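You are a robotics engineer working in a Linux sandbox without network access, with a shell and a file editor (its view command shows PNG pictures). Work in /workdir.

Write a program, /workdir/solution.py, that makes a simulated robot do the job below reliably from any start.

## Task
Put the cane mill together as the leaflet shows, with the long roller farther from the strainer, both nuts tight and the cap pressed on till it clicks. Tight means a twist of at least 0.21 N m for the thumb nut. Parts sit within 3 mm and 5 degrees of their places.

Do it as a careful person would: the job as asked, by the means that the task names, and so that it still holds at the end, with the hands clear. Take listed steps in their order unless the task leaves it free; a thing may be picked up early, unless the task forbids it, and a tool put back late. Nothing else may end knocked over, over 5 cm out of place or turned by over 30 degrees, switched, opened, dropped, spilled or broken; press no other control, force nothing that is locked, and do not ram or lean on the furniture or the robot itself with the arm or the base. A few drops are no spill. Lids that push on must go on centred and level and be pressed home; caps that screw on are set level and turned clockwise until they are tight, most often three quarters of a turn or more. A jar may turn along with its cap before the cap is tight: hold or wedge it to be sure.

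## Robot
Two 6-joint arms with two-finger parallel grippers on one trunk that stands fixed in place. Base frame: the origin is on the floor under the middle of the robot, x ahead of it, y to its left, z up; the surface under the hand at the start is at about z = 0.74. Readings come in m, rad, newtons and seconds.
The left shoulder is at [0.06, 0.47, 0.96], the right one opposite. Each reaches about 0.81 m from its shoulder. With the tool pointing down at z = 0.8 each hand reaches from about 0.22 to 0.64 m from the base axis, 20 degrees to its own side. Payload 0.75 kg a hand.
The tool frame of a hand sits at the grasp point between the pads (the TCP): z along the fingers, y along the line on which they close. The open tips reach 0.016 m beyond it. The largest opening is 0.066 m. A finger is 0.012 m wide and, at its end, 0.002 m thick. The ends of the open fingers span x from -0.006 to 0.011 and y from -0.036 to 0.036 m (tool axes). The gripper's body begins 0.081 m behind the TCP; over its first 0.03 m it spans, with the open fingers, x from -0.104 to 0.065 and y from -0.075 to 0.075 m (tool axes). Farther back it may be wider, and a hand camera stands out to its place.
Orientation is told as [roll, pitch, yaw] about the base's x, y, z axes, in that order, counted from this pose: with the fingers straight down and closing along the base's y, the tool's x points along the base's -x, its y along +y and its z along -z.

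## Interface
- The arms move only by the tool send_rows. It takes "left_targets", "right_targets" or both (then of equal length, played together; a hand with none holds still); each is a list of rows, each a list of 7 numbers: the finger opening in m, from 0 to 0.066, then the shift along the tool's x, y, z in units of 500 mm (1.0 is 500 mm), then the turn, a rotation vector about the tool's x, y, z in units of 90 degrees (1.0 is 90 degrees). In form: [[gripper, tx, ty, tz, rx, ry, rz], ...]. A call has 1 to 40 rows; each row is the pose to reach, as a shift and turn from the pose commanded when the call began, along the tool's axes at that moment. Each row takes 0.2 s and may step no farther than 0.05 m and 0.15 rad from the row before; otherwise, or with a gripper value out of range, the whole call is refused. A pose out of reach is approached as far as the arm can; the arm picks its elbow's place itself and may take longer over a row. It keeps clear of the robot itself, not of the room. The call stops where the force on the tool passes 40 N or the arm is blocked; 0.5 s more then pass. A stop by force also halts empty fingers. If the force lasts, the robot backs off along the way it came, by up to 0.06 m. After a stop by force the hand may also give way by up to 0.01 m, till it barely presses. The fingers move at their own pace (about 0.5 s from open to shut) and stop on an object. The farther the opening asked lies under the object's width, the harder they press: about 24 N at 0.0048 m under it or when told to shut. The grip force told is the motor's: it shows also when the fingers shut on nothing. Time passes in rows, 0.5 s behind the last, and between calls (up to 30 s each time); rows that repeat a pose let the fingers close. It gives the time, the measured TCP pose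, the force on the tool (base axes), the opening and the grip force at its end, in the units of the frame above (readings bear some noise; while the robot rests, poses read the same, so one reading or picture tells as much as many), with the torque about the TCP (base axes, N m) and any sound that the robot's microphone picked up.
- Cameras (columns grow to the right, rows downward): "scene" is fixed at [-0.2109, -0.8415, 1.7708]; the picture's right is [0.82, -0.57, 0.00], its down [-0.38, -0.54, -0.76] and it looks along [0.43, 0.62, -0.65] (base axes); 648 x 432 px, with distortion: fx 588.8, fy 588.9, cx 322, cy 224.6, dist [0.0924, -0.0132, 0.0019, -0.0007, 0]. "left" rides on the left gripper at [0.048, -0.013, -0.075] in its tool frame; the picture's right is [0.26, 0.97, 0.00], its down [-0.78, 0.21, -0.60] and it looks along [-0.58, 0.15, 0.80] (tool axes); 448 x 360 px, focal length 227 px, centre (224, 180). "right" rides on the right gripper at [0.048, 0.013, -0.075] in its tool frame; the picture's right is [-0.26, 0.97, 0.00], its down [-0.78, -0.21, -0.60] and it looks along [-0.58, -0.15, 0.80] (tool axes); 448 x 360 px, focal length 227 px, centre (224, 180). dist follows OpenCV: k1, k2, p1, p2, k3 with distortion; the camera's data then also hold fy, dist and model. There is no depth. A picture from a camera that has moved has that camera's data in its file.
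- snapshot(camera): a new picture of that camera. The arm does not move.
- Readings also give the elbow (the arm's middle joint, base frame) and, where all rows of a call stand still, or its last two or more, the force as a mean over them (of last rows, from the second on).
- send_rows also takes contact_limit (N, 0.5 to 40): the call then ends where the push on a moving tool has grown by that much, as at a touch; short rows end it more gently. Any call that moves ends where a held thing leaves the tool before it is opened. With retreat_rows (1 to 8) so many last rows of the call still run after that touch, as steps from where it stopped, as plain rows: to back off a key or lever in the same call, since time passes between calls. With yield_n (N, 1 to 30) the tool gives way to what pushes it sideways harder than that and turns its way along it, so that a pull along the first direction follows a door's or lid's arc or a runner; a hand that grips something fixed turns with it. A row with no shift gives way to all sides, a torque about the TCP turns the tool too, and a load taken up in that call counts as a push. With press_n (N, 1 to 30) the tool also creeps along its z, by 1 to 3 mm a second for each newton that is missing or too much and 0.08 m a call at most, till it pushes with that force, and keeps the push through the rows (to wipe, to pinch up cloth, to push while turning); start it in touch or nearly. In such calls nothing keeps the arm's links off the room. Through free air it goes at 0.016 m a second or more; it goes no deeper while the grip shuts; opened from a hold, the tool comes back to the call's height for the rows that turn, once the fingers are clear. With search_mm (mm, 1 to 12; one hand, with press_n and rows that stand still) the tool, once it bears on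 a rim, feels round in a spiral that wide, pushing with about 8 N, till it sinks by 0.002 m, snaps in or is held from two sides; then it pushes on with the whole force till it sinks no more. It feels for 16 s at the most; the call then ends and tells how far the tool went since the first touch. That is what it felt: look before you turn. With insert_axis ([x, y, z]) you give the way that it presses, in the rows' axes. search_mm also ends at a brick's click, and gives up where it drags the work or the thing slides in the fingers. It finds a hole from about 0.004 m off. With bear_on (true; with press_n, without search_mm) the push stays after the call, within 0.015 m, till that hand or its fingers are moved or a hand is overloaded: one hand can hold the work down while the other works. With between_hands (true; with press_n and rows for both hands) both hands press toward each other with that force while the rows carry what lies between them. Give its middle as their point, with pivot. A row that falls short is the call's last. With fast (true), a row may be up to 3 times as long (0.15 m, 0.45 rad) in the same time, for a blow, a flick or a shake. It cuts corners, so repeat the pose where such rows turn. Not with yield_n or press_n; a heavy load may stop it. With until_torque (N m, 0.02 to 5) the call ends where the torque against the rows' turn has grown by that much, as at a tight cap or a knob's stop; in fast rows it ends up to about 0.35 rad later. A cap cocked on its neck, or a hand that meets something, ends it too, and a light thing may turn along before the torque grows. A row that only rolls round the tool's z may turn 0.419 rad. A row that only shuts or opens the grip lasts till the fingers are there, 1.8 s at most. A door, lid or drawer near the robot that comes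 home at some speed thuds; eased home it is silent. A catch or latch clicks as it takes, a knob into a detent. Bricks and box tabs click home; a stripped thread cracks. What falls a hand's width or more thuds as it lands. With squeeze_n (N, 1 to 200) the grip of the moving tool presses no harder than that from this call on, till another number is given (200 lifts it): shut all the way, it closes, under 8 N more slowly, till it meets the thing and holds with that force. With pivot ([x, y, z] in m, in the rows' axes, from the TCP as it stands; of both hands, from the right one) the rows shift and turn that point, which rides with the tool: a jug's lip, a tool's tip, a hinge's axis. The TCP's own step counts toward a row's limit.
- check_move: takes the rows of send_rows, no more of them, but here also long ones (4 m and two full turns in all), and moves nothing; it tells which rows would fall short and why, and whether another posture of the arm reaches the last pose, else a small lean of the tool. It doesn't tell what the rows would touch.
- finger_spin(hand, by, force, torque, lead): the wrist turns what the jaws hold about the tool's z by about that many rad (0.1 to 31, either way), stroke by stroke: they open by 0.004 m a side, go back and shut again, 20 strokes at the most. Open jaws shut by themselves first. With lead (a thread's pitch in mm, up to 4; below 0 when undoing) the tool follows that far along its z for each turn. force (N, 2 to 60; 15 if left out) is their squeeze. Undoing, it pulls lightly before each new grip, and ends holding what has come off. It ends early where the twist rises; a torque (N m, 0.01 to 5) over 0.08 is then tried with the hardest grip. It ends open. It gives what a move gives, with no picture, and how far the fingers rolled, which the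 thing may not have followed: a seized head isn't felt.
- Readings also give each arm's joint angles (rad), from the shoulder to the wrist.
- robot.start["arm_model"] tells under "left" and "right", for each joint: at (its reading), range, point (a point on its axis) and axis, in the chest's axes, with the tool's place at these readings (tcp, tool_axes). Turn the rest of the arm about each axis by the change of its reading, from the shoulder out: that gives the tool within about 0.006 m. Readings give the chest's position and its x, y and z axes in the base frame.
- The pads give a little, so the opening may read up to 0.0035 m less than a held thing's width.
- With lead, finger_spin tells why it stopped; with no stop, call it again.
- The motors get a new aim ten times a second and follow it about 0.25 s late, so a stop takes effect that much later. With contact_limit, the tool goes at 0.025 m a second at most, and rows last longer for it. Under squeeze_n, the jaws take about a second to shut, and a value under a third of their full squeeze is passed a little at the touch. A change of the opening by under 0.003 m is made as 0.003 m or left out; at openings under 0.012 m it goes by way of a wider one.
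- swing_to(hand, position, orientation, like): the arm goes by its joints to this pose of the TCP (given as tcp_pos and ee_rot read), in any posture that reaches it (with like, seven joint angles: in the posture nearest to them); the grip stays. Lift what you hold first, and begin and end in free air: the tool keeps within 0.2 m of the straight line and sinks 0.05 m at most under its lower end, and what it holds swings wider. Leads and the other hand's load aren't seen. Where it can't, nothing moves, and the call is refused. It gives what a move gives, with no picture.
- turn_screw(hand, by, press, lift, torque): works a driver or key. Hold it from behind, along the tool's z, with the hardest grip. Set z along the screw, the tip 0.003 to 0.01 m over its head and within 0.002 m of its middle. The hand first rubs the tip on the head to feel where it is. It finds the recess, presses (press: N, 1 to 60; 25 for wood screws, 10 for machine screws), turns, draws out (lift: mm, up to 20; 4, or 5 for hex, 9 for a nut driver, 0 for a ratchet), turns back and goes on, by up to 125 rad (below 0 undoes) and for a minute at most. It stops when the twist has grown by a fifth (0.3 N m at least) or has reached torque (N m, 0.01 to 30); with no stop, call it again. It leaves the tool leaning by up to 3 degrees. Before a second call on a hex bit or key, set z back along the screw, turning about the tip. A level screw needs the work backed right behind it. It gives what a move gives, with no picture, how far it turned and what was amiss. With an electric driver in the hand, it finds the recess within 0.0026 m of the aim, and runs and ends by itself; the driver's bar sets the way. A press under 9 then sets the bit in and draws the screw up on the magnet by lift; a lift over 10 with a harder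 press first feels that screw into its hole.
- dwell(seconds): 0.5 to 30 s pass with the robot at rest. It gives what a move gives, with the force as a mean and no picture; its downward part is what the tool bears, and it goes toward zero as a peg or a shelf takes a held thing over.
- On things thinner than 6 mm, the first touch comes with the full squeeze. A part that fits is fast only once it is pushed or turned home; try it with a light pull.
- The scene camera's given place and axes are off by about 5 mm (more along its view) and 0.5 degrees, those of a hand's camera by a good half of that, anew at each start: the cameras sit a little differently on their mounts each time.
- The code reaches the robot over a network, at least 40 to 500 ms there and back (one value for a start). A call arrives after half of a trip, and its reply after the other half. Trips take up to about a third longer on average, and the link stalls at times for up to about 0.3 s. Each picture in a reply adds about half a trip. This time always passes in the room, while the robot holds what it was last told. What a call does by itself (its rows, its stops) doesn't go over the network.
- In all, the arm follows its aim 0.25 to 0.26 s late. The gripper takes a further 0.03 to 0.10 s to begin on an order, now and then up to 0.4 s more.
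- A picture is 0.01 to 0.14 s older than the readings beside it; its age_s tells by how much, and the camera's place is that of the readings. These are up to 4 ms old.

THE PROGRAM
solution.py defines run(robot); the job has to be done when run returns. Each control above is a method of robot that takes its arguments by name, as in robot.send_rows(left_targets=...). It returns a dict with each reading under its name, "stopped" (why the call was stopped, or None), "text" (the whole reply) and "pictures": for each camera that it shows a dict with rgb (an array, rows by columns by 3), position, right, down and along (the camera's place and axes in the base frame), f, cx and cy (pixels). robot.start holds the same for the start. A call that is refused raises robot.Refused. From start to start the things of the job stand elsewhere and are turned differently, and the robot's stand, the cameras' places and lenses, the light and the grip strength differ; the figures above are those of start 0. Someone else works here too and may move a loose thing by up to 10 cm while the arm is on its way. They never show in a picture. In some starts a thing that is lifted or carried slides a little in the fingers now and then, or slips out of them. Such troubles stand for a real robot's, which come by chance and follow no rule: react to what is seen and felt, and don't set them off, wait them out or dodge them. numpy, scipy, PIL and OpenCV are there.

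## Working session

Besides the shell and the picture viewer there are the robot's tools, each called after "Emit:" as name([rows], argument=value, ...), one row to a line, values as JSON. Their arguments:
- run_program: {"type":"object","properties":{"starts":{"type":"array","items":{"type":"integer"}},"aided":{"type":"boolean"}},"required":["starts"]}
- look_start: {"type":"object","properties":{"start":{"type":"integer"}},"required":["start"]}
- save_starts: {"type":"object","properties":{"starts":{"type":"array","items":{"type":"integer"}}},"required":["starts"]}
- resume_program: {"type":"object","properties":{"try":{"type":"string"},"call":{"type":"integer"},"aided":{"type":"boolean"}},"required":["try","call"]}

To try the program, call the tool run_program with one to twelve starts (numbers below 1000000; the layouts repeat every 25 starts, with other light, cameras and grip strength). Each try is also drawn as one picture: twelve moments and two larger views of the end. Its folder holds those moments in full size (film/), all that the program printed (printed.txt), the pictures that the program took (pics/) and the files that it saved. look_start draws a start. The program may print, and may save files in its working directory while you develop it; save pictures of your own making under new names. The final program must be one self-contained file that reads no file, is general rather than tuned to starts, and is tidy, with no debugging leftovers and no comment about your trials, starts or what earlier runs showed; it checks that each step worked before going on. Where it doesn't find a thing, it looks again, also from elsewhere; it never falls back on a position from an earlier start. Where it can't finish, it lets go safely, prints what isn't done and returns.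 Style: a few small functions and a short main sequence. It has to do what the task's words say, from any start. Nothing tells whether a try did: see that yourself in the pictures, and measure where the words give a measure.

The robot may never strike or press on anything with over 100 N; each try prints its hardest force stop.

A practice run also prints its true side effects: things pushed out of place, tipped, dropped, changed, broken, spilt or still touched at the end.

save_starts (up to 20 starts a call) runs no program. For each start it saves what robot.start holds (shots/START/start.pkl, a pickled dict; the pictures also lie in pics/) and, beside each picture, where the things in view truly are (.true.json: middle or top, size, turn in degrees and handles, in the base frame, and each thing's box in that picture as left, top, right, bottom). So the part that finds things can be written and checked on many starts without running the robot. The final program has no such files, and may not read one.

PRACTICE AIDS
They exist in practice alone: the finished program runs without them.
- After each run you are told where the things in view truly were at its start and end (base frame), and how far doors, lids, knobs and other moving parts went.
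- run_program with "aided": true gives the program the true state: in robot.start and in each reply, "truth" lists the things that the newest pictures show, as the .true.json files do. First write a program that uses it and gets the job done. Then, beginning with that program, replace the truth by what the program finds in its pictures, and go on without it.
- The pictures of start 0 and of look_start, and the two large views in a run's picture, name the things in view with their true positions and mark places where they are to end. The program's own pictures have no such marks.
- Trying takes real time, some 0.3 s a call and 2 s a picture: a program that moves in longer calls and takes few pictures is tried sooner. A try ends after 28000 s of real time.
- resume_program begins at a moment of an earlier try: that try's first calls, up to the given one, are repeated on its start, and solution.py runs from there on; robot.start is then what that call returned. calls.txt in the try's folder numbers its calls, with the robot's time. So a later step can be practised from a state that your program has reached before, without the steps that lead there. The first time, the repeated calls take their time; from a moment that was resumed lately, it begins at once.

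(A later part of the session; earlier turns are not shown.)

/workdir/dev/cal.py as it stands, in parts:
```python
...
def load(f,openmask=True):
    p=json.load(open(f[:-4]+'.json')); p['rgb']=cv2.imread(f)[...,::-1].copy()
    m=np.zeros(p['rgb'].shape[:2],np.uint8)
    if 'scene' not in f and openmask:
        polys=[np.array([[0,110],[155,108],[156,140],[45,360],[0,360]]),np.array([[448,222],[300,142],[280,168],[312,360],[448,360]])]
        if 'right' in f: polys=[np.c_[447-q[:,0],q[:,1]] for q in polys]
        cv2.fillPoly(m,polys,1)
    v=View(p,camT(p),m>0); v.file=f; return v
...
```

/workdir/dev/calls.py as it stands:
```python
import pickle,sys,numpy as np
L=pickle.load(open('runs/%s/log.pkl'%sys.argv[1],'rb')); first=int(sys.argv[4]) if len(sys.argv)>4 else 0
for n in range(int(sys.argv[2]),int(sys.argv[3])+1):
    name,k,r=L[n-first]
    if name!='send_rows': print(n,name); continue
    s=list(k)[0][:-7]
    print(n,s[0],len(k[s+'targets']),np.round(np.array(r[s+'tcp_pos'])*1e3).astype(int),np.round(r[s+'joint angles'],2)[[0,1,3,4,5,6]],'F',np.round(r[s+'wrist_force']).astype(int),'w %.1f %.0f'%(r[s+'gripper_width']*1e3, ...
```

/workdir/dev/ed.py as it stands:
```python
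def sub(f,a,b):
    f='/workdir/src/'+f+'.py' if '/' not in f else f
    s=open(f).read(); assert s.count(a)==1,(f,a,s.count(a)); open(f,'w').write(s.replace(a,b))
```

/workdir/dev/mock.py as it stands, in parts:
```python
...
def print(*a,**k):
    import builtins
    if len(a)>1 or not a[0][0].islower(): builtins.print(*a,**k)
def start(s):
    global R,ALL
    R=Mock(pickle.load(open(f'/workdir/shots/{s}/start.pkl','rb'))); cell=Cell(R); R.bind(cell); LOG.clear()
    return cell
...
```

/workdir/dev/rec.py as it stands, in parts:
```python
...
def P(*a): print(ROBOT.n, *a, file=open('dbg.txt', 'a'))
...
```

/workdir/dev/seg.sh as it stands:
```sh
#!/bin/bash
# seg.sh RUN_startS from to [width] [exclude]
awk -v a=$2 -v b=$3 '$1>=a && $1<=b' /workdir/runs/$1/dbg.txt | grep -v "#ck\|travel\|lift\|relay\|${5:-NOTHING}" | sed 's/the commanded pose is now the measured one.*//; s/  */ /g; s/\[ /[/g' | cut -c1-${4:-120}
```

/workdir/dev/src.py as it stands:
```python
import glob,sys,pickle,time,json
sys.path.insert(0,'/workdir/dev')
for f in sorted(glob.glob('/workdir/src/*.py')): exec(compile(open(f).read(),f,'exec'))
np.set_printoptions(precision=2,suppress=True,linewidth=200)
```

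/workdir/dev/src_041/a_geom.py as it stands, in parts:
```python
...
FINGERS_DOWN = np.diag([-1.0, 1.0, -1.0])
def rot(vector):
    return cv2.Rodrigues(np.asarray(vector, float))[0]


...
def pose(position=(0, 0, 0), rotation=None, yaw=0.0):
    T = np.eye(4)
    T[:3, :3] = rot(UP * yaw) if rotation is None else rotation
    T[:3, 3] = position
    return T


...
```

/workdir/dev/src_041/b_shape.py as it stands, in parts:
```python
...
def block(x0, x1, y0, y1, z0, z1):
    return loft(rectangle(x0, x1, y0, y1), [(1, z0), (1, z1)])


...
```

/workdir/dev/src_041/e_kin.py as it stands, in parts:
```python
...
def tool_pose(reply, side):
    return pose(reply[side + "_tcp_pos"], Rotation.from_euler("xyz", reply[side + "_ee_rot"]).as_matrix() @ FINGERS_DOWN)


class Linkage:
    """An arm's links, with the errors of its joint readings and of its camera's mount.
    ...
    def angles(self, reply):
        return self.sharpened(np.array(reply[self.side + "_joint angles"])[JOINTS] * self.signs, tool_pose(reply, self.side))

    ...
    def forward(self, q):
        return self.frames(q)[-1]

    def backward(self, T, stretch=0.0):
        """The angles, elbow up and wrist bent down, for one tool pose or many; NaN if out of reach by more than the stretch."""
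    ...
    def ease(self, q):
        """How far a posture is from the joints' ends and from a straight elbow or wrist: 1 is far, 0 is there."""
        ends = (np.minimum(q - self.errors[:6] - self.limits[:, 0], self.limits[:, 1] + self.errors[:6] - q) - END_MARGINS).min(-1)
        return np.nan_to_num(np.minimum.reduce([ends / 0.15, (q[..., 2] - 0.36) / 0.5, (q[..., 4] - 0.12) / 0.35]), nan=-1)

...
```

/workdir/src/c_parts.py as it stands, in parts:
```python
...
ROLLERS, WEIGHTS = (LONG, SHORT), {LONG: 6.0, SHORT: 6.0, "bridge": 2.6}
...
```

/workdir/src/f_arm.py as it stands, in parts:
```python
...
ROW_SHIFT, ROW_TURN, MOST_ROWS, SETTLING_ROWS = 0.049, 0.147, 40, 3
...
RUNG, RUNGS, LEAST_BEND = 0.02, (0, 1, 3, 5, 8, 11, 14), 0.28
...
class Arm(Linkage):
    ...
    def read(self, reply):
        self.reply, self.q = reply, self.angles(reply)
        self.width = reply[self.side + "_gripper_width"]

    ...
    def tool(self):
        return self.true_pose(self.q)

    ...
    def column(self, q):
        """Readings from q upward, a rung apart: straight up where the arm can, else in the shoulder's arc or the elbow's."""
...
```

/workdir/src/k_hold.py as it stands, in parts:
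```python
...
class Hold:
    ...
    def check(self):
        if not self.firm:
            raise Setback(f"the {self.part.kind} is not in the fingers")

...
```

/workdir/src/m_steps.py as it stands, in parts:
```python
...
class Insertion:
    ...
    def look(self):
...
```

```bash
cd /workdir && cat dev/path.py | cut -c1-220; sed -n 1,75p src/e_kin.py
```

```text
exec(open('/workdir/dev/src.py').read())
run,h,first,a,b=sys.argv[1],sys.argv[2],*map(int,sys.argv[3:6])
L=pickle.load(open(f'/workdir/runs/{run}/log.pkl','rb')); K=Linkage(pickle.load(open(f'/workdir/shots/{int(run.split("start")[1])%25}/start.pkl','rb')),h)
for n in range(a,b+1):
    name,k,r=L[n-first]
    if h+'_targets' not in k: continue
    T0=tool_pose([x[2] for x in L[:n-first] if h+'_tcp_pos' in x[2]][-1],h)
    Ts=[T0@pose(np.array(x[1:4])*.5,rot(np.array(x[4:])*np.pi/2)) for x in k[h+'_targets']]
    print(n,[(*np.round(T[:3,3]*1e3).astype(int).tolist(),round(float(K.backward(T)[1]),2)) for T in Ts[::3]],'end',r[h+'_tcp_pos'],K.angles(r),r['stopped'])
# ---------------------------------------------------------------- an arm's geometry

JOINTS = [0, 1, 3, 4, 5, 6]
JOINT_AXES = np.array([UP, [0, 1, 0], [0, 1, 0], UP, [0, 1, 0], UP])
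END_MARGINS = np.array([0.1, 0, 0.1, 0.1, 0.1, 0.1])
SHOULDER_TORQUE = 9.9


def camera_pose(picture):
    axes = np.array([picture["right"], picture["down"], picture["along"]]).T
    return pose(picture["position"], Rotation.from_matrix(axes).as_matrix())


def tool_pose(reply, side):
    return pose(reply[side + "_tcp_pos"], Rotation.from_euler("xyz", reply[side + "_ee_rot"]).as_matrix() @ FINGERS_DOWN)


class Linkage:
    """An arm's links, with the errors of its joint readings and of its camera's mount.

    Angles are counted from the arm standing straight up, the same way round for both arms.
    """

    def __init__(self, start, side):
        model = start["arm_model"][side]
        self.side = side
        axes, points = unit(np.array(model["axis"])[JOINTS]), np.array(model["point"])[JOINTS]
        T, upright, directions = np.eye(4), [], []
        for axis, point, angle in zip(axes, points, np.array(model["at"])[JOINTS]):
            upright.append(apply(T, point))
            directions.append(T[:3, :3] @ axis)
            T = T @ pose(point, rot(-angle * axis)) @ pose(-point)
        self.signs = np.sign(np.sum(directions * JOINT_AXES, 1))
        self.limits = np.sort(np.array(model["range"])[JOINTS] * self.signs[:, None], 1)
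        self.shoulder = upright[1] + start["chest position"]
        self.upper = (upright[2] - upright[1]) * [1, 0, 1]
        self.fore = upright[4][2] - upright[2][2]
        self.hand = apply(T, model["tcp"])[2] - upright[4][2]
        self.given_mount = inverse(tool_pose(start, side)) @ camera_pose(start["pictures"][side])
        self.mount = self.given_mount
        self.errors = np.zeros(10)

    def angles(self, reply):
        return self.sharpened(np.array(reply[self.side + "_joint angles"])[JOINTS] * self.signs, tool_pose(reply, self.side))

    def sharpened(self, q, told):
        """The joint readings as a told tool pose implies them; it bears less noise than they do."""
        implied = self.backward(told)
        return implied if np.abs(implied - q).max() < 0.05 else q

    def frames(self, q):
        T, out = np.eye(4), []
        for link, axis, angle in zip((self.shoulder, 0 * UP, self.upper, self.fore * UP, 0 * UP, 0 * UP), JOINT_AXES, q):
            T = T @ pose(link, rot(axis * angle))
            out.append(T)
        return out + [T @ pose(self.hand * UP)]

    def forward(self, q):
        return self.frames(q)[-1]

    def backward(self, T, stretch=0.0):
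        """The angles, elbow up and wrist bent down, for one tool pose or many; NaN if out of reach by more than the stretch."""
        x, y, z = np.moveaxis(T[..., :3, 3] - self.hand * T[..., :3, 2] - self.shoulder, -1, 0)
        span, upper = np.sqrt(x * x + y * y + z * z), np.linalg.norm(self.upper)
        cosine = (span ** 2 - upper ** 2 - self.fore ** 2) / (2 * upper * self.fore)
        bend = np.arccos(np.where(span < upper + self.fore + stretch, np.clip(cosine, -1, 1), np.nan))
        offset = np.arctan2(self.upper[0], self.upper[2])
        waist = np.arctan2(y, x)
        lift = np.arccos(z / span) - np.arctan2(self.fore * np.sin(bend), upper + self.fore * np.cos(bend))
        R = np.swapaxes(about(2, waist) @ about(1, lift + bend), -1, -2) @ T[..., :3, :3]
        return np.stack([waist, lift - offset, bend + offset, np.arctan2(R[..., 1, 2], R[..., 0, 2]),
                         np.arccos(np.clip(R[..., 2, 2], -1, 1)), np.arctan2(R[..., 2, 1], -R[..., 2, 0])], -1)

    def ease(self, q):
        """How far a posture is from the joints' ends and from a straight elbow or wrist: 1 is far, 0 is there."""
```

```bash
cd /workdir && python dev/calls.py 041_start24 307 318 | grep -v snapshot | cut -c1-100; cat > dev/t.py <<'E'
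import pickle,glob,numpy as np
for f in sorted(glob.glob('runs/041_start*/log.pkl')):
    L=pickle.load(open(f,'rb')); out=[]
    for n,(name,kw,r) in enumerate(L):
        if name!='send_rows': continue
        h='left' if 'left_targets' in kw else 'right'; e=r[h+'_joint angles']
        bad=r['stopped'] or 'out of reach' in r['text']
        if (bad and 'torque' not in str(r['stopped']) and 'twist' not in str(r['stopped'])) or e[3]<.2: out.append('%d%s(%.2f,%.2f)%s'%(n,h[0],e[1],e[3],'B' if 'blocked' in str(r['stopped']) else 'R' if 'out of reach' in r['text'] else 'S' if bad else ''))
    print(f[9:-8],' '.join(out[:22]))
E
python dev/t.py
```

```text
307 l 21 [609 144 988] [ 0.55  1.1   0.03 -0.04  1.64 -0.04] F [ 2 -1 -1] w 65.7 0 
308 l 9 [609 144 989] [ 0.55  1.09  0.03 -0.04  1.64 -0.04] F [ 2 -1 -2] w 65.7 0 
310 l 30 [640 277 963] [ 0.09  1.23  0.02  0.82  1.76 -1.34] F [-1  1  1] w 65.7 0 
311 l 8 [652 267 962] [ 0.1   1.23  0.02  0.79  1.68 -1.28] F [-3  0  1] w 65.7 0 
313 l 18 [646 185 966] [ 0.47  1.14  0.03 -0.05  1.57 -1.59] F [ 0  0 -3] w 65.7 0 
314 l 9 [652 189 977] [ 0.42  1.13  0.03  0.08  1.55 -1.83] F [-3  0 -4] w 65.7 0 
316 l 40 [682 126 928] [ 0.53  1.25  0.03 -0.1   1.22 -0.09] F [ 4 -2  3] w 65.7 0 
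317 l 8 [677 117 928] [ 0.54  1.25  0.03 -0.09  1.22  0.02] F [ 5 -4  3] w 65.7 0 
318 l 11 [682 113 934] [ 0.56  1.25  0.03 -0.13  1.18  0.18] F [ 2 -1  1] w 65.7 0 row 8 (left hand)
start1 
start10 917l(0.65,0.95)S
start14 887r(0.98,0.39)B
start15 749r(0.68,1.42)S
start16 412l(-0.09,2.24)S 430l(-1.19,2.72)R 465l(-1.22,2.71)R 483l(-1.24,2.70)R 516l(-1.24,2.70)R 593l(-1.25,2.70)R 611l(-1.24,2.70)R 627l(-1.31,2.69)R 644l(-1.25,2.70)R 677l(-1.25,2.71)R 754l(-1.24,2.70)R 771l(-1.26,2.70)R 787l(-1.31,2.69)R 804l(-1.25,2.70)R 926l(-1.25,2.70)R 944l(-1.25,2.71)R
start17 
start20 100l(1.13,0.80)B
start22 291l(0.94,0.47)B 293l(1.06,0.49)B 326l(1.01,0.49)B 707l(0.72,0.69)R 1182l(0.81,0.79)S
start24 234l(1.19,0.20) 304l(1.09,0.02) 305l(1.09,0.02) 306l(1.16,0.02)B 307l(1.10,0.03) 308l(1.09,0.03) 310l(1.23,0.02) 311l(1.23,0.02) 313l(1.14,0.03) 314l(1.13,0.03) 316l(1.25,0.03) 317l(1.25,0.03) 318l(1.25,0.03)B 319l(1.12,0.03) 320l(1.12,0.03) 322l(1.13,0.02) 323l(1.13,0.02) 325l(1.18,0.03) 326l(1.16,0.03) 328l(1.25,0.03) 329l(1.25,0.03) 330l(1.25,0.03)B
start3 267r(0.46,1.96)S 378l(0.98,0.28)R 380l(1.08,0.47)B 416l(0.87,0.56)B 449l(0.93,0.24)R 451l(1.00,0.85)B 453l(1.16,0.57)B 454l(1.16,0.28)R
start7 
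start8 147l(0.72,1.38)R 167l(0.73,1.37)R 546r(1.23,0.66)R
```

```bash
cd /workdir && dev/seg.sh 041_start3 362 452 150 "found\|closer\|recheck\|see" | head -30; python dev/calls.py 041_start3 374 381 | cut -c1-110;python dev/calls.py 041_start3 413 416 | cut -c1-110; grep "lift moment" runs/041_start3/dbg.txt | tail -4
```

```text
364 sink 3.5 [[-0.5, -0.9, 5.6], [-0.4, -0.7, 1.8]] [-5. -4.3 -74.9]
367 placed [-0.9 -0.3 -0.8 -6.6 2.3 -52.1] f 0.75 0.67
367 TRUTH [0.52, -0.077, 0.854] -59.0 0 [0.79, 0.918]
367 ===== long roller left seat score 1.04 w 15.6 from [682.4 229. 737.9] tilts [35, 35] t 987.0
374 grasp err [0.4 1.2 -0.6 8.2 -8.9 30.3]
374 TRUTH [0.688, 0.222, 0.818] -78.0 0 [0.74, 0.895]
377 goal merit 0.64
378 STOPPED the arm fell short ['left hand out of reach, approached as far as the arm can: row 19 (row 19: the arm is stretched; short by 0.008 m and 
378 SETBACK the arm fell short
378 goal merit 0.74
380 STOPPED stopped in row 4 (left hand): the arm was blocked; 
380 SETBACK stopped in row 4 (left hand): the arm was blocked; 
380 goal merit 0.49
383 wide 0.48 -> 0.72
383 hand [4.7 0.2 2.1 -18.6 24.9 -19.1] f 0.72 w 15.6
385 put down [383.1 -71.4 740. ] [1.6 -0.8 1.2 -3.7 -6.2 -1.2]
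403 ===== long roller left seat score 1.20 w 15.6 from [384.7 -72.1 740. ] tilts [35, 35] t 1038.7
411 grasp err [0.3 0.6 -1. 0.8 -0. 12.5]
411 TRUTH [0.388, -0.073, 0.818] -60.0 0 [0.74, 0.895]
414 hand [-0.1 1. -1. -32.2 5.5 -48.9] f 0.72 w 15.6
414 goal merit 0.98
416 STOPPED stopped in row 5 (left hand): the arm was blocked; 
416 SETBACK stopped in row 5 (left hand): the arm was blocked; 
416 goal merit 0.76
419 hand [0.5 -0.4 -0.5 -9.6 7.3 -21.1] f 0.69 w 15.6
421 put down [383.1 -71.4 740. ] [-0.6 1. 1.2 -2.5 0.4 -0.1]
438 ===== long roller left seat score 1.34 w 15.6 from [382.4 -70.4 740. ] tilts [47, 47] t 1154.2
445 grasp err [0.2 -0.4 -1.2 -11.1 -1. 11. ]
445 TRUTH [0.386, -0.073, 0.818] -30.0 0 [0.74, 0.895]
448 hand [0.5 0.5 -1.3 -0.3 11.1 -4. ] f 0.69 w 15.3
374 l 4 [682 219 847] [ 0.42  0.87  1.04 -0.21  0.58  0.38] F [-3  1  2] w 27.9 0 
375 l 4 [682 218 847] [ 0.42  0.87  1.04 -0.22  0.58  0.39] F [-4  1  3] w 15.6 33 
376 l 6 [698 211 896] [ 0.42  0.88  0.87 -0.18  0.73  0.34] F [-12   6  -7] w 15.6 34 
377 snapshot
378 l 29 [ 580   43 1007] [ 0.78  0.98  0.28 -0.34  1.33  0.61] F [-2  1 -8] w 15.6 34 
379 l 26 [ 283 -125  952] [ 1.39  1.07  0.29 -0.59  1.54  1.18] F [ 1 -9 -8] w 15.6 33 
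380 l 8 [ 282 -130  889] [ 1.39  1.08  0.47 -0.58  1.4   1.28] F [-2 12 -6] w 15.6 34 row 4 (left hand): the a
381 l 12 [374 -84 927] [ 1.24  1.13  0.26 -0.61  1.55  1.3 ] F [ 0  3 -4] w 15.6 33 
413 l 6 [387 -96 891] [ 1.09  0.76  1.11 -0.24  0.66  0.48] F [-4  9 -7] w 15.6 33 
414 snapshot
415 l 15 [ 493   -2 1094] [ 0.92  0.82  0.31 -0.32  1.42  0.56] F [-4  7 -8] w 15.6 33 
416 l 10 [496 -12 978] [ 0.93  0.87  0.56 -0.32  1.28  0.62] F [-9 11 -9] w 15.6 33 row 5 (left hand): the arm
350  lift moment 8.8
375  lift moment 12.9
412  lift moment 12.1
446  lift moment 12.1
```

```bash
cd /workdir && dev/seg.sh 041_start22 275 335 150 "found\|closer\|recheck\|see" | head -22; python dev/calls.py 041_start22 288 294 | cut -c1-110;python dev/calls.py 041_start22 324 327 | cut -c1-110; grep "lift moment" runs/041_start22/dbg.txt | sed -n 4,8p
```

```text
275 sink 3.5 [[-1.1, -0.3, 1.9]] [-4.2 1.6 -84.7]
278 placed [1. 0.8 -0.8 -5.1 -5.3 3.1] f 0.57 0.71
278 TRUTH [0.52, 0.023, 0.854] 37.0 0 [0.79, 0.918]
278 ===== long roller left seat score 1.09 w 15.6 from [661.3 366.5 736.5] tilts [20, 20] t 663.2
286 grasp err [0.5 0.1 0.3 7.1 6.7 16.4]
286 TRUTH [0.664, 0.36, 0.818] 38.0 0 [0.74, 0.895]
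289 hand [0.4 0.1 -0.3 -5.7 4.8 -23.5] f 0.66 w 15.4
289 goal merit 0.78
291 STOPPED stopped in row 7 (left hand): the arm was blocked; 
291 SETBACK stopped in row 7 (left hand): the arm was blocked; 
291 goal merit 0.74
293 STOPPED stopped in row 4 (left hand): the arm was blocked; 
293 SETBACK stopped in row 4 (left hand): the arm was blocked; 
293 goal merit 0.29
298 put down [333.9 -100.2 740. ] [-0.4 -0.5 -0.2 -4.8 0.2 1. ]
312 ===== long roller left seat score 1.21 w 47.5 from [333.5 -100.7 740. ] tilts [28, 28] t 718.3
321 grasp err [-0.3 -1.8 0.4 -0.7 2. -14.2]
321 TRUTH [0.336, -0.101, 0.818] -45.0 0 [0.74, 0.895]
324 goal merit 0.66
326 STOPPED stopped in row 7 (left hand): the arm was blocked; 
326 SETBACK stopped in row 7 (left hand): the arm was blocked; 
326 goal merit 0.63
288 l 5 [678 363 892] [ 0.12  0.82  0.9   0.2   1.06 -0.43] F [-14   1  -7] w 15.4 32 
289 snapshot
290 l 29 [ 499   87 1014] [ 0.6   0.95  0.24  0.37  1.82 -0.95] F [  3  -2 -10] w 15.4 32 
291 l 9 [514  80 949] [ 0.6   0.94  0.47  0.35  1.62 -1.02] F [-11   8  -8] w 15.4 32 row 7 (left hand): the a
292 l 25 [ 329 -101  933] [ 1.05  1.03  0.34  0.26  1.52 -0.6 ] F [  7 -10  -7] w 15.4 32 
293 l 8 [ 332 -102  872] [ 1.05  1.06  0.49  0.26  1.39 -0.63] F [-7  9 -6] w 15.4 32 row 4 (left hand): the a
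294 l 11 [ 332 -107  864] [ 1.03  1.14  0.37  0.32  1.44 -0.9 ] F [ 0 -1 -7] w 15.4 32 
324 snapshot
325 l 20 [508  84 990] [ 0.54  1.02  0.22  0.54  1.79 -1.17] F [ 3 -3 -7] w 47.6 32 
326 l 7 [517  77 920] [ 0.54  1.01  0.49  0.52  1.59 -1.27] F [-12   7  -8] w 47.6 32 row 7 (left hand): the a
327 l 21 [377 -58 912] [ 0.87  1.06  0.41  0.52  1.57 -1.22] F [ 4 -4 -5] w 47.6 33 
234  lift moment 12.5
287  lift moment 12.2
322  lift moment 12.6
359  lift moment 11.2
439  lift moment 6.9
```

```bash
cd /workdir && cat > dev/cmd.py <<'E'
# python dev/cmd.py RUN side from to [every]: joint angles of the accumulated command
exec(open('/workdir/dev/src.py').read())
np.set_printoptions(precision=2,suppress=True)
run,h,a,b=sys.argv[1],sys.argv[2],*map(int,sys.argv[3:5]); ev=int(sys.argv[5]) if len(sys.argv)>5 else 2
L=pickle.load(open(f'/workdir/runs/{run}/log.pkl','rb')); K=Linkage(L[0][2],h); C=tool_pose(L[0][2],h)
for n,(name,k,r) in enumerate(L[:b+1]):
    if h+'_targets' not in k: continue
    Ts=[C@pose(np.array(x[1:4])*.5,rot(np.array(x[4:])*np.pi/2)) for x in k[h+'_targets']]; C=Ts[-1]
    def d(T):
        q=K.backward(T,.05); span=np.linalg.norm(T[:3,3]-K.hand*T[:3,2]-K.shoulder); return '(%.2f %.2f %.0f)'%(q[1],q[2],1e3*(np.linalg.norm(K.upper)+K.fore-span))
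    if n>=a: print(n,' '.join(d(T) for T in Ts[::ev]),'| end',d(C),'meas',K.angles(r)[1:3],(1e3*(tool_pose(r,h)-C)[:3,3]).round(),'B' if r['stopped'] else '')
    if r['stopped'] or 'out of reach' in r['text']: C=tool_pose(r,h)
E
python dev/cmd.py 041_start22 left 288 293; python dev/cmd.py 041_start22 left 325 326; python dev/cmd.py 041_start3 left 415 416; python - <<'E'
import pickle
L=pickle.load(open('/workdir/runs/041_start3/log.pkl','rb')); print([l for l in L[378][2]['text'].split('\n') if 'reach' in l]); print(L[0][2]['arm_model']['left']['range'])
E
```

```text
288 (0.81 0.96 44) (0.81 0.88 35) (0.81 0.88 35) | end (0.81 0.88 35) meas [0.82 0.91] [ -5.   1. -12.] 
290 (0.82 0.80 27) (0.82 0.63 14) (0.83 0.45 5) (0.83 0.43 4) (0.84 0.41 3) (0.84 0.39 3) (0.84 0.37 2) (0.84 0.36 2) (0.84 0.34 2) (0.85 0.32 1) (0.85 0.30 1) (0.85 0.29 1) (0.85 0.27 0) (0.85 0.27 0) (0.85 0.27 0) | end (0.85 0.27 0) meas [0.95 0.24] [  7.  -1. -48.] 
291 (0.85 0.28 1) (0.77 0.33 1) (0.77 0.49 7) (0.80 0.50 7) (0.80 0.50 7) | end (0.80 0.50 7) meas [0.94 0.47] [ -1.   4. -75.] B
292 (0.97 0.47 6) (0.97 0.30 1) (0.97 0.31 1) (0.97 0.32 1) (0.97 0.33 1) (0.97 0.34 2) (0.97 0.35 2) (0.97 0.35 2) (0.97 0.36 2) (0.97 0.37 2) (0.97 0.37 2) (0.97 0.37 2) (0.97 0.37 2) | end (0.97 0.37 2) meas [1.04 0.34] [  2.  -0. -34.] 
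293 (0.90 0.43 4) (0.89 0.60 12) (0.90 0.73 21) (0.90 0.73 21) | end (0.90 0.73 21) meas [1.06 0.49] [ -2.  10. -32.] B
325 (0.91 0.79 26) (0.92 0.61 13) (0.93 0.43 4) (0.95 0.37 2) (0.98 0.29 1) (1.01 0.20 -1) (1.00 0.20 -2) (0.98 0.20 -3) (0.98 0.20 -4) (0.98 0.20 -4) | end (0.98 0.20 -4) meas [1.01 0.25] [  0.   2. -34.] 
326 (0.99 0.20 -4) (0.99 0.20 -0) (0.93 0.40 3) (0.93 0.40 3) | end (0.93 0.40 3) meas [1.01 0.49] [ -2.   4. -73.] B
415 (0.77 1.01 49) (0.78 0.84 31) (0.78 0.67 17) (0.79 0.56 10) (0.80 0.45 5) (0.83 0.30 1) (0.83 0.30 1) (0.83 0.30 1) | end (0.83 0.30 1) meas [0.81 0.32] [-2.  1.  1.] 
416 (0.82 0.32 1) (0.77 0.51 8) (0.76 0.68 18) (0.83 0.70 19) (0.83 0.70 19) | end (0.83 0.70 19) meas [0.87 0.56] [-10.  14.   4.] B
['left hand out of reach, approached as far as the arm can: row 19 (row 19: the arm is stretched; short by 0.008 m and 0.0 rad)']
[[-3.05433, 3.05433], [-1.81514, 1.22173], [0.0, 0.0], [0.03491, 3.10669], [-3.05433, 3.05433], [-1.8326, 2.19911], [-3.05433, 3.05433]]
```

```bash
cd /workdir && cat > dev/t.py <<'E'
import pickle,glob,re,numpy as np
rows=[]
for f in sorted(glob.glob('runs/041_start*/log.pkl')+glob.glob('runs/039_start*/log.pkl')):
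    L=pickle.load(open(f,'rb')); D=open(f[:-7]+'dbg.txt').read().split('\n')
    for i,l in enumerate(D):
        if '=====' in l and ('roller' in l or 'bridge' in l):
            h='left' if ' left ' in l else 'right'; seg=[]
            for m in D[i+1:]:
                if '=====' in m or 'SETBACK' in m or ' centre' in m or 'put down' in m: seg.append(m); break
                seg.append(m)
            lm=[m for m in seg if 'lift moment' in m]
            if not lm or not seg[-1]: continue
            a,b=int(lm[0].split()[0]),int(seg[-1].split()[0])
            e=[L[n][2][h+'_joint angles'][3] for n in range(a,b+1) if L[n][0]=='send_rows']
            rows.append((min(e),e[0],float(lm[0].split()[-1]),l.split()[2][:5],'BAD' if 'SETBACK' in seg[-1] else '',f[5:-8].replace('_start',':')))
for r in sorted(rows)[:36]: print('%.2f/%.2f M%.1f %s %s %s'%r,end=' | ')
print(len(rows))
E
python dev/t.py
```

```text
0.20/0.68 M12.7 long  041:24 | 0.22/1.06 M12.6 long BAD 041:22 | 0.24/1.26 M12.1 long BAD 041:3 | 0.24/1.06 M12.2 long BAD 041:22 | 0.25/1.19 M11.2 long  041:22 | 0.26/1.17 M12.5 long  041:17 | 0.26/1.12 M12.8 long  041:7 | 0.27/1.89 M6.4 bridg  039:0 | 0.28/1.04 M12.9 long BAD 041:3 | 0.29/1.11 M11.8 long  041:10 | 0.31/1.28 M12.1 long BAD 041:3 | 0.33/1.24 M11.1 short  039:2 | 0.35/1.14 M10.8 long  041:24 | 0.36/1.23 M10.5 long  039:2 | 0.37/1.37 M10.0 short  039:0 | 0.40/1.20 M10.8 long  041:20 | 0.41/1.34 M11.6 long  039:21 | 0.41/2.52 M4.6 bridg  039:1 | 0.44/1.06 M13.2 short  041:15 | 0.44/1.67 M7.3 bridg  039:21 | 0.46/2.28 M5.1 bridg  039:2 | 0.47/0.84 M13.7 short  039:2 | 0.47/1.35 M8.6 bridg  041:1 | 0.49/2.00 M7.7 long  041:10 | 0.51/1.07 M12.5 short  041:22 | 0.51/1.32 M11.2 long  041:8 | 0.53/1.54 M9.3 long  041:1 | 0.55/1.27 M10.7 short  041:7 | 0.55/2.03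 M6.9 long  041:14 | 0.58/1.77 M8.1 long  041:15 | 0.59/1.35 M12.5 short  041:1 | 0.59/1.53 M9.3 long  039:1 | 0.59/1.35 M10.5 short  041:14 | 0.60/1.34 M12.5 short  039:1 | 0.66/1.37 M10.0 short  041:20 | 0.66/2.02 M7.0 long  039:0 | 59
```

```bash
cd /workdir && for x in "041_start8 147" "041_start8 546" "041_start22 707" "041_start16 430" ; do set -- $x; grep -a "^$2 STOPPED" runs/$1/dbg.txt | cut -c1-260; awk -v n=$2 '$1<=n && /=====/{l=$0} END{print l}' runs/$1/dbg.txt | sed 's/  */ /g' | cut -c1-110; python dev/calls.py $1 $(($2-2)) $2 | cut -c1-95; done; dev/seg.sh 041_start20 92 101 120; python dev/calls.py 041_start20 97 100 | cut -c1-100; python dev/cmd.py 041_start20 left 99 100 1
```

```text
147 STOPPED the arm fell short ["left hand out of reach, approached as far as the arm can: row 3 (row 3: the arm would meet the robot's body; short by 0.007 m and 0.0 rad)"]
142 ===== strainer left seat score 1.56 w 12.0 from [209. 51.3 741.1] tilts [20, 20] t 381.1
145 l 9 [209  56 830] [ 1.17  0.66  1.39  0.12  1.38 -2.58] F [ 0 -2  2] w 65.6 0 
146 snapshot
147 l 6 [211  51 804] [ 1.17  0.72  1.38  0.13  1.34 -2.6 ] F [-2  5  2] w 24.0 0 
546 STOPPED the arm fell short ['right hand out of reach, approached as far as the arm can: row 3 (row 3: joint 2 at its end (1 is at the shoulder); short by 0.004 m and 0.035 rad)']
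538 ===== nut right RELAY score 0.74 w 30.0 from [ 475.9 -198.3 760.7] tilts [39, 45] t 1062.2
544 r 5 [ 474 -192  768] [ 0.78  1.18  0.74 -0.51  1.75 -0.6 ] F [-9 -9  3] w 42.0 0 
545 snapshot
546 r 7 [ 475 -191  763] [ 0.78  1.23  0.66 -0.5   1.8  -0.65] F [-10 -10   3] w 42.0 0 
707 STOPPED the arm fell short ['left hand out of reach, approached as far as the arm can: row 7 (row 7: joint 6 at its end (1 is at the shoulder); short by 0.009 m and 0.035 rad)']
598 ===== bush left RELAY score 0.91 w 23.4 from [400.8 280. 762.6] tilts [29, 45] t 1399.5
705 l 15 [ 480  -34 1040] [0.86 0.73 0.65 0.05 1.13 3.05] F [-2  2  0] w 65.5 0 
706 snapshot
707 l 12 [ 613  122 1033] [0.55 0.72 0.69 0.05 1.12 3.06] F [12 -7  4] w 65.5 0 
430 STOPPED the arm fell short ["left hand out of reach, approached as far as the arm can: row 5 (row 5: the arm would meet the robot's body; short by 0.023 m and 0.0 rad)"]
402 ===== bush left seat score 1.59 w 31.5 from [286.7 362.1 739.2] tilts [10, 10] t 1053.6
428 l 40 [ 222  423 1061] [ 0.01 -1.07  2.41  0.24  1.24  2.43] F [ 2 -1  2] w 66.0 0 
429 l 13 [ 218  424 1059] [-0.04 -1.14  2.46  0.29  1.21  2.94] F [ 2 -1  2] w 66.0 0 
430 l 8 [216 420 981] [ 0.01 -1.19  2.72  0.28  1.    2.94] F [ 3 -1  4] w 66.0 0 
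93 see [2.2 -0. -1.3 0.1 -3. -16.1] f 0.72
95 see [-0. -0. 0.1 2. -0.9 -7.7] f 0.74
96 grasp err [0.9 0.5 -0.3 5.6 13.1 0.3]
96 TRUTH [0.666, 0.076, 0.78] -90.0 0 [0.74, 0.82]
99 hand [0.6 0.5 1.4 -12.1 -8.8 -4.2] f 0.69 w 51.4
99 goal merit 1.29
100 STOPPED stopped in row 4 (left hand): the arm was blocked; 
100 SETBACK stopped in row 4 (left hand): the arm was blocked; 
100 goal merit 1.29
97 l 4 [676  90 822] [ 0.71  1.18  0.76 -1.25  0.66  1.6 ] F [-5  4  4] w 51.4 28 
98 l 6 [671  94 825] [ 0.71  1.14  0.78 -1.18  0.67  1.52] F [ 15 -12 -12] w 51.4 28 
99 snapshot
100 l 30 [666  96 823] [ 0.72  1.13  0.8  -1.13  0.69  1.46] F [-6  6  0] w 51.6 29 row 4 (left hand
100 (1.00 0.82 29) (0.97 0.82 29) (0.97 0.81 28) (0.93 0.80 28) (0.91 0.79 27) (0.88 0.77 25) (0.88 0.75 23) (0.87 0.72 21) (0.87 0.70 19) (0.86 0.68 18) (0.86 0.66 16) (0.85 0.63 14) (0.85 0.61 13) (0.84 0.59 12) (0.84 0.57 10) (0.83 0.54 9) (0.83 0.52 8) (0.82 0.50 7) (0.82 0.48 6) (0.81 0.45 5) (0.81 0.43 4) (0.80 0.41 4) (0.79 0.39 3) (0.79 0.37 2) (0.78 0.35 2) (0.78 0.33 1) (0.78 0.33 1) (0.78 0.33 1) (0.78 0.33 1) (0.78 0.33 1) | end (0.78 0.33 1) meas [1.13 0.8 ] [ 266.  216. -366.] B
```

```bash
cd /workdir && cat > dev/t.py <<'E'
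import pickle,glob,re,numpy as np
rows=[]
for f in sorted(glob.glob('runs/041_start*/log.pkl')+glob.glob('runs/039_start*/log.pkl')):
    L=pickle.load(open(f,'rb')); D=open(f[:-7]+'dbg.txt').read().split('\n')
    for i,l in enumerate(D):
        if '=====' in l: kind=l.split()[2]; h='left' if ' left ' in l else 'right'
        if 'lift moment' in l and kind not in('long','short'):
            n=int(l.split()[0]); q=[L[k][2][h+'_joint angles'][1] for k in (n,n+1,n+3) if k<len(L) and L[k][0]=='send_rows']
            z=[L[k][2][h+'_tcp_pos'][2] for k in (n,n+1)]
            rows.append((float(l.split()[-1]),kind,1e3*(z[1]-z[0]),q[-1]-q[0],'B' if any(L[k][2].get('stopped') for k in range(n,min(n+5,len(L)))) else '',f[5:-8].replace('_start',':')))
for r in sorted(rows)[::-1][:32]: print('M%.1f %s dz%.0f dq%.2f %s %s'%r,end=' | ')
E
python dev/t.py; sed -n '75,128p' src/e_kin.py | grep -A12 "def loads\|def moment"; sed -n '/def clearance/,/^$/p' src/e_kin.py src/f_arm.py
```

```text
M9.5 strainer dz38 dq-0.31  041:3 | M9.5 guide dz4 dq-0.04 B 041:20 | M9.5 gear dz34 dq-0.40  039:4 | M9.4 strainer dz46 dq-0.31  041:24 | M9.4 strainer dz38 dq-0.32  039:24 | M9.4 bridge dz38 dq-0.37  041:7 | M9.4 bridge dz28 dq-0.08 B 039:21 | M9.3 strainer dz41 dq-1.16  041:17 | M9.3 nut dz38 dq-0.76  041:17 | M9.3 nut dz37 dq-0.44  041:20 | M9.3 bush dz40 dq-0.31  039:11 | M9.3 bush dz39 dq-1.00  041:8 | M9.3 bridge dz35 dq-0.34  041:15 | M9.2 gear dz32 dq-0.19  041:22 | M9.2 bush dz37 dq-0.33  041:20 | M9.1 strainer dz38 dq-0.17  039:0 | M9.1 nut dz40 dq-0.77  041:7 | M9.1 guide dz31 dq-0.69  041:20 | M9.1 crank dz40 dq-0.47  041:14 | M9.1 bush dz40 dq-0.61  041:8 | M9.1 bush dz39 dq-0.37  039:11 | M9.1 bush dz37 dq-0.32  041:22 | M9.0 bush dz40 dq-0.11  041:15 | M9.0 bush dz39 dq-0.20  039:12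 | M9.0 bush dz36 dq-0.62  041:16 | M9.0 bush dz35 dq-0.23  039:4 | M9.0 bush dz31 dq-0.12  041:1 | M8.9 bush dz38 dq-0.41  041:8 | M8.9 bush dz38 dq-0.18  041:15 | M8.8 strainer dz36 dq-0.05  041:22 | M8.8 gear dz39 dq0.08 B 041:22 | M8.8 bush dz40 dq-0.20  039:5 |     def moment(self, q, burden):
        """The torque (N m) of the arm's weight and its burden (N) about the shoulder."""
        elbow, wrist = self.elbow_and_wrist(q)
        hand = (about(2, q[..., 0]) @ about(1, q[..., 1] + q[..., 2]) @ about(2, q[..., 3]) @ about(1, q[..., 4]))[..., 2] * self.hand
        levers = 8 * (elbow - self.shoulder) + (11.5 + burden) * (wrist - self.shoulder) + (3.5 + burden) * hand
        return np.sum(levers * about(2, q[..., 0])[..., 0], -1)

    def jacobian(self, q, point=(0, 0, 0)):
        """The shift of a point that rides with the tool, and the tool's turn, for a turn of each joint."""
        frames = np.array(self.frames(q))
        axes = np.einsum("nij,nj->ni", frames[:6, :3, :3], JOINT_AXES)
        return np.c_[np.cross(axes, apply(frames[-1], point) - frames[:6, :3, 3]), axes].T

    def loads(self, q):
        """The lever (m) of the hand's weight about each joint."""
        return -self.jacobian(q, (0, 0, -0.1))[2]

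    def misreading(self, q, errors=None):
        errors = self.errors if errors is None else errors
        return errors[:6] + np.r_[0, errors[6:], 0] * self.loads(q)

    def true_pose(self, q, errors=None):
        return self.forward(q + self.misreading(q, errors))

    def readings_for(self, T):
        """What the joints read when the tool is truly at T."""
    def clearance(self, terrain, tools, balls):
        """The least gap (m) between the terrain and the forearm or the balls that ride with the tool, for each tool pose."""
        elbow, wrist = self.elbow_and_wrist(np.nan_to_num(self.backward(tools)))
        forearm = wrist[:, None] + (elbow - wrist)[:, None] * np.linspace(0.08, 0.5, 6)[:, None]
        return np.minimum(terrain.clearance(tools, balls), terrain.gaps(forearm).min(1) - 0.032)
```

```bash
cd /workdir && cat > dev/e.py <<'E'
import sys; sys.path.insert(0,'dev')
from ed import sub
sub('c_parts','block(0, 168,','block(0, 177,')
sub('c_parts','"bridge": 2.6}','"bridge": 2.6, "guide": 2.0}')
sub('f_arm','RUNG, RUNGS, LEAST_BEND = 0.02, (0, 1, 3, 5, 8, 11, 14), 0.28','''RUNG, RUNGS = 0.02, (0, 1, 3, 5, 8, 11, 14)
# The elbow's angle when it is straight, the least that it is ever sent to, and the least that it lifts to.
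STRAIGHT_ELBOW, LEAST_BEND, LIFTING_BEND = 0.2, 0.33, 0.4''')
sub('f_arm','''        count = max(np.linalg.norm(gap[:3]) / ROW_SHIFT, np.linalg.norm(gap[3:]) / ROW_TURN, *np.abs(end - start) / 0.2) / pace
        count = int(count) + 1
''','''        most = np.where(np.arange(6) == 2, 0.25 * np.clip(min(start[2], end[2]) - STRAIGHT_ELBOW, 0.1, 0.8), 0.2)
        count = 1 + int(max(np.linalg.norm(gap[:3]) / ROW_SHIFT, np.linalg.norm(gap[3:]) / ROW_TURN, *np.abs(end - start) / most) / pace)
''')
sub('f_arm','''            if self.ease(higher) < -0.15 or (self.burden''','''            if self.ease(higher) < -0.15 or higher[2] < min(q[2], LIFTING_BEND + 0.05) or (self.burden''')
sub('f_arm','max(q[2] - RUNG / 0.25, 0.3)','np.clip(q[2] - RUNG / 0.25, LIFTING_BEND, q[2])')
sub('f_arm','''        if stopped:
            P('STOPPED\'''','''        if self.q[2] < STRAIGHT_ELBOW - 0.04:
            stopped = self.refold()
        if stopped:
            P('STOPPED\'''')
sub('f_arm','''    def follow(self, path''','''    def refold(self):
        """Brings an elbow that has swung past straight back to its usual side."""
        q = bent(self.q, 0.6) - [0, 0.04, 0, 0, 0, 0]
        T = self.forward(q)
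        orientation = Rotation.from_matrix(T[:3, :3] @ FINGERS_DOWN.T).as_euler("xyz")
        with contextlib.suppress(self.robot.Refused):
            self.read(self.robot.swing_to(hand=self.side, position=T[:3, 3].tolist(), orientation=orientation.tolist(),
                                          like=np.insert(q * self.signs, 2, 0).tolist()))
        return "the elbow swung past straight"

    def follow(self, path''')
sub('f_arm','''            q = q + max(LEAST_BEND - q[2], 0) * np.array([0, -0.5, 1, 0, -0.5, 0])
''','''            q = bent(q, LEAST_BEND)
''')
sub('f_arm','''class Arm(Linkage):''','''def bent(q, least):
    """The joint angles with the elbow bent by this much at least, and the tool about where it was."""
    return q + max(least - q[2], 0) * np.array([0, -0.5, 1, 0, -0.5, 0])


class Arm(Linkage):''')
sub('k_hold','''        self.check()
        self.arm.burden = WEIGHTS.get(self.part.kind, 0.0)
''','''        """Lifts the part; if the shoulder does not bring it up, it counts as heavier and the elbow lifts it."""
        self.check()
        self.arm.burden, low = WEIGHTS.get(self.part.kind, 0.0), self.arm.tool[2, 3]
''')
sub('k_hold','''        self.arm.follow(self.arm.column(self.arm.q)[1:3])
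        self.look()
''','''        self.arm.follow(self.arm.column(self.arm.q)[1:3])
        if self.arm.tool[2, 3] < low + RUNG:
            self.arm.burden += 2.5
            self.arm.follow(self.arm.column(self.arm.q)[1:3])
        self.look()
''')
E
python dev/e.py; cat dev/all.sh; dev/seg.sh 041_start16 402 520 110 | head -24
```

```text
export OMP_NUM_THREADS=1 OPENBLAS_NUM_THREADS=1
cd /workdir; echo "$@" | tr ' ' '\n' | timeout 570 xargs -P2 -I{} sh -c 'python dev/mock.py {} > /tmp/out{}.txt 2>&1'
for s in "$@"; do cut -c1-170 /tmp/out$s.txt | sed 's/survey.*missing \[\]//; s/calls.*cpu/cpu/'; done
402 placed [0.1 -0.1 0.5 1.6 1.7 6. ] f 0.67 0.81
402 TRUTH [0.421, 0.227, 0.885] 66.0 0 [0.876, 0.895]
402 ===== bush left seat score 1.59 w 31.5 from [286.7 362.1 739.2] tilts [10, 10] t 1053.6
405 see [1. -0.1 1.4 0.1 1.1 3.2] f 0.76
407 see [0.4 0.3 0.6 1.5 -0.1 0.9] f 0.81
408 grasp err [0.8 0.1 0.3 -2. -1.9 -6.2]
408 TRUTH [0.283, 0.363, 0.75] -113.0 0 [0.74, 0.759]
411 hand [-1.3 0.2 0.8 -1.3 -9.7 -0.2] f 0.75 w 30.9
411 goal merit 1.34
412 STOPPED stopped in row 5 (left hand): the held thing left the tool; 
412 SETBACK stopped in row 5 (left hand): the held thing left the tool; 
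430 STOPPED the arm fell short ["left hand out of reach, approached as far as the arm can: row 5 (row 5: the a
431 recheck mill [-1.2 0.1 1.3 0.4 3.7 3.3] f 0.65 2156
431 found bush False f 0.34 [285.4 405.4 734.3] 0
431 found bush False f 0.34 [285.4 405.4 734.3] 0
431 found bush True f 0.62 [286.2 407. 760.8] 172
431 ===== bush left RELAY score 0.91 w 23.4 from [286.2 407. 760.8] tilts [38, 45] t 1143.1
435 see [-0.4 0.4 0.7 78.4 -104. 11.4] f 0.65
437 see [0.1 -0. -0.8 3.2 -1.2 1.2] f 0.59
438 grasp err [-0. 0.6 -0.1 0.3 -0.4 9.7]
438 TRUTH [0.283, 0.407, 0.749] 121.0 180 [0.74, 0.759]
441 hand [0.1 -0.6 -1.2 -4.1 -14.2 -3.3] f 0.67 w 21.9
441 goal merit 1.02
445 hand [0.5 -0.2 -0.2 1.3 -35.3 0.1] f 0.68 w 21.9
```

```bash
cd /workdir && dev/seg.sh 041_start16 446 700 110 "STOPPED\|recheck" | head -40; dev/seg.sh 041_start22 560 720 110 "STOPPED\|recheck\|found\|closer\|centre\|sink\|hand\|mill" | head -30
```

```text
447 put down [295. 394.1 755.7] [0.5 -1.1 0.4 -1.8 -1. -4.4]
466 found bush False f 0.38 [292.5 407.7 742.3] 0
466 found bush False f 0.38 [292.5 407.7 742.3] 0
466 found bush True f 0.38 [292.5 407.7 742.3] 0
484 closer f 0.40 [292.6 407.7 741.8] 0
484 found bush True f 0.59 [428.5 503.3 768.9] 57
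498 closer f 0.34 [462.4 544.9 774.4] 93
500 found bush False f 0.38 [292.5 407.7 742.3] 0
500 found bush False f 0.38 [292.5 407.7 742.3] 0
500 found bush True f 0.38 [292.5 407.7 742.3] 0
517 closer f 0.41 [292.6 408.2 742.9] 0
517 found bush True f 0.59 [428.5 503.3 768.9] 57
531 closer f 0.36 [461.3 451.4 773.5] 96
576 found bush False f 0.41 [293.3 408.6 741.8] 0
576 found bush False f 0.41 [293.3 408.6 741.8] 0
576 found bush True f 0.51 [288.2 411.8 743. ] 26
594 closer f 0.41 [292.5 408.1 742.8] 0
594 found bush True f 0.51 [288.2 411.8 743. ] 26
612 closer f 0.42 [292.7 407.8 741.8] 0
612 SETBACK the bush is nowhere to be seen
628 found bush False f 0.34 [291.8 407.5 743.6] 0
628 found bush False f 0.34 [291.8 407.5 743.6] 0
628 found bush True f 0.41 [296.9 407.8 745.1] 22
645 closer f 0.41 [292.7 407.5 741.5] 0
645 found bush True f 0.51 [427.2 477.9 767.7] 56
659 closer f 0.35 [462. 517.1 774.6] 92
661 found bush False f 0.34 [291.8 407.5 743.6] 0
661 found bush False f 0.34 [291.8 407.5 743.6] 0
661 found bush True f 0.41 [296.9 407.8 745.1] 22
678 closer f 0.39 [292.6 407.6 741.2] 0
678 found bush True f 0.51 [427.2 477.9 767.7] 56
692 closer f 0.35 [462.1 519.6 773.6] 93
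562 turn long roller [-2.1 0.8 0.4 -0.7 0.2 84.2] f 0.64 90 yaw -36
562 TRUTH [0.52, 0.077, 0.868] -36.0 0 [0.79, 0.945]
564 turn long roller [-0.1 -0.1 0.1 0. -0. 18.3] f 0.66 110 yaw -36
564 TRUTH [0.52, 0.077, 0.868] -36.0 0 [0.79, 0.945]
568 TRUTH [0.519, 0.077, 0.796] -155.0 0 [0.787, 0.806]
574 TRUTH [0.518, 0.075, 0.947] -159.0 1 [0.937, 0.957]
586 stand over right 0.40 tilt 43
589 placed [-0.7 -0.2 9.4 -19.9 15.3 -0.4] f 0.63 0.78
589 TRUTH [0.52, 0.077, 0.895] -155.0 2 [0.885, 0.905]
594 lean 13 [-0.41, -1.18, 15.75] 
595 leant [-0.3 -0.8 -5.6] [-1.8 0.1 -8.7]
598 placed [-0.4 -0.1 0.4 6.5 0.7 -11.5] f 0.73 0.77
598 TRUTH [0.52, 0.077, 0.885] -158.0 0 [0.876, 0.895]
598 ===== bush left RELAY score 0.91 w 23.4 from [400.8 280. 762.6] tilts [29, 45] t 1399.5
602 see [14.1 4.6 0.1 4.2 -5.8 -2.7] f 0.00
602 SETBACK the bush is not where it was
```

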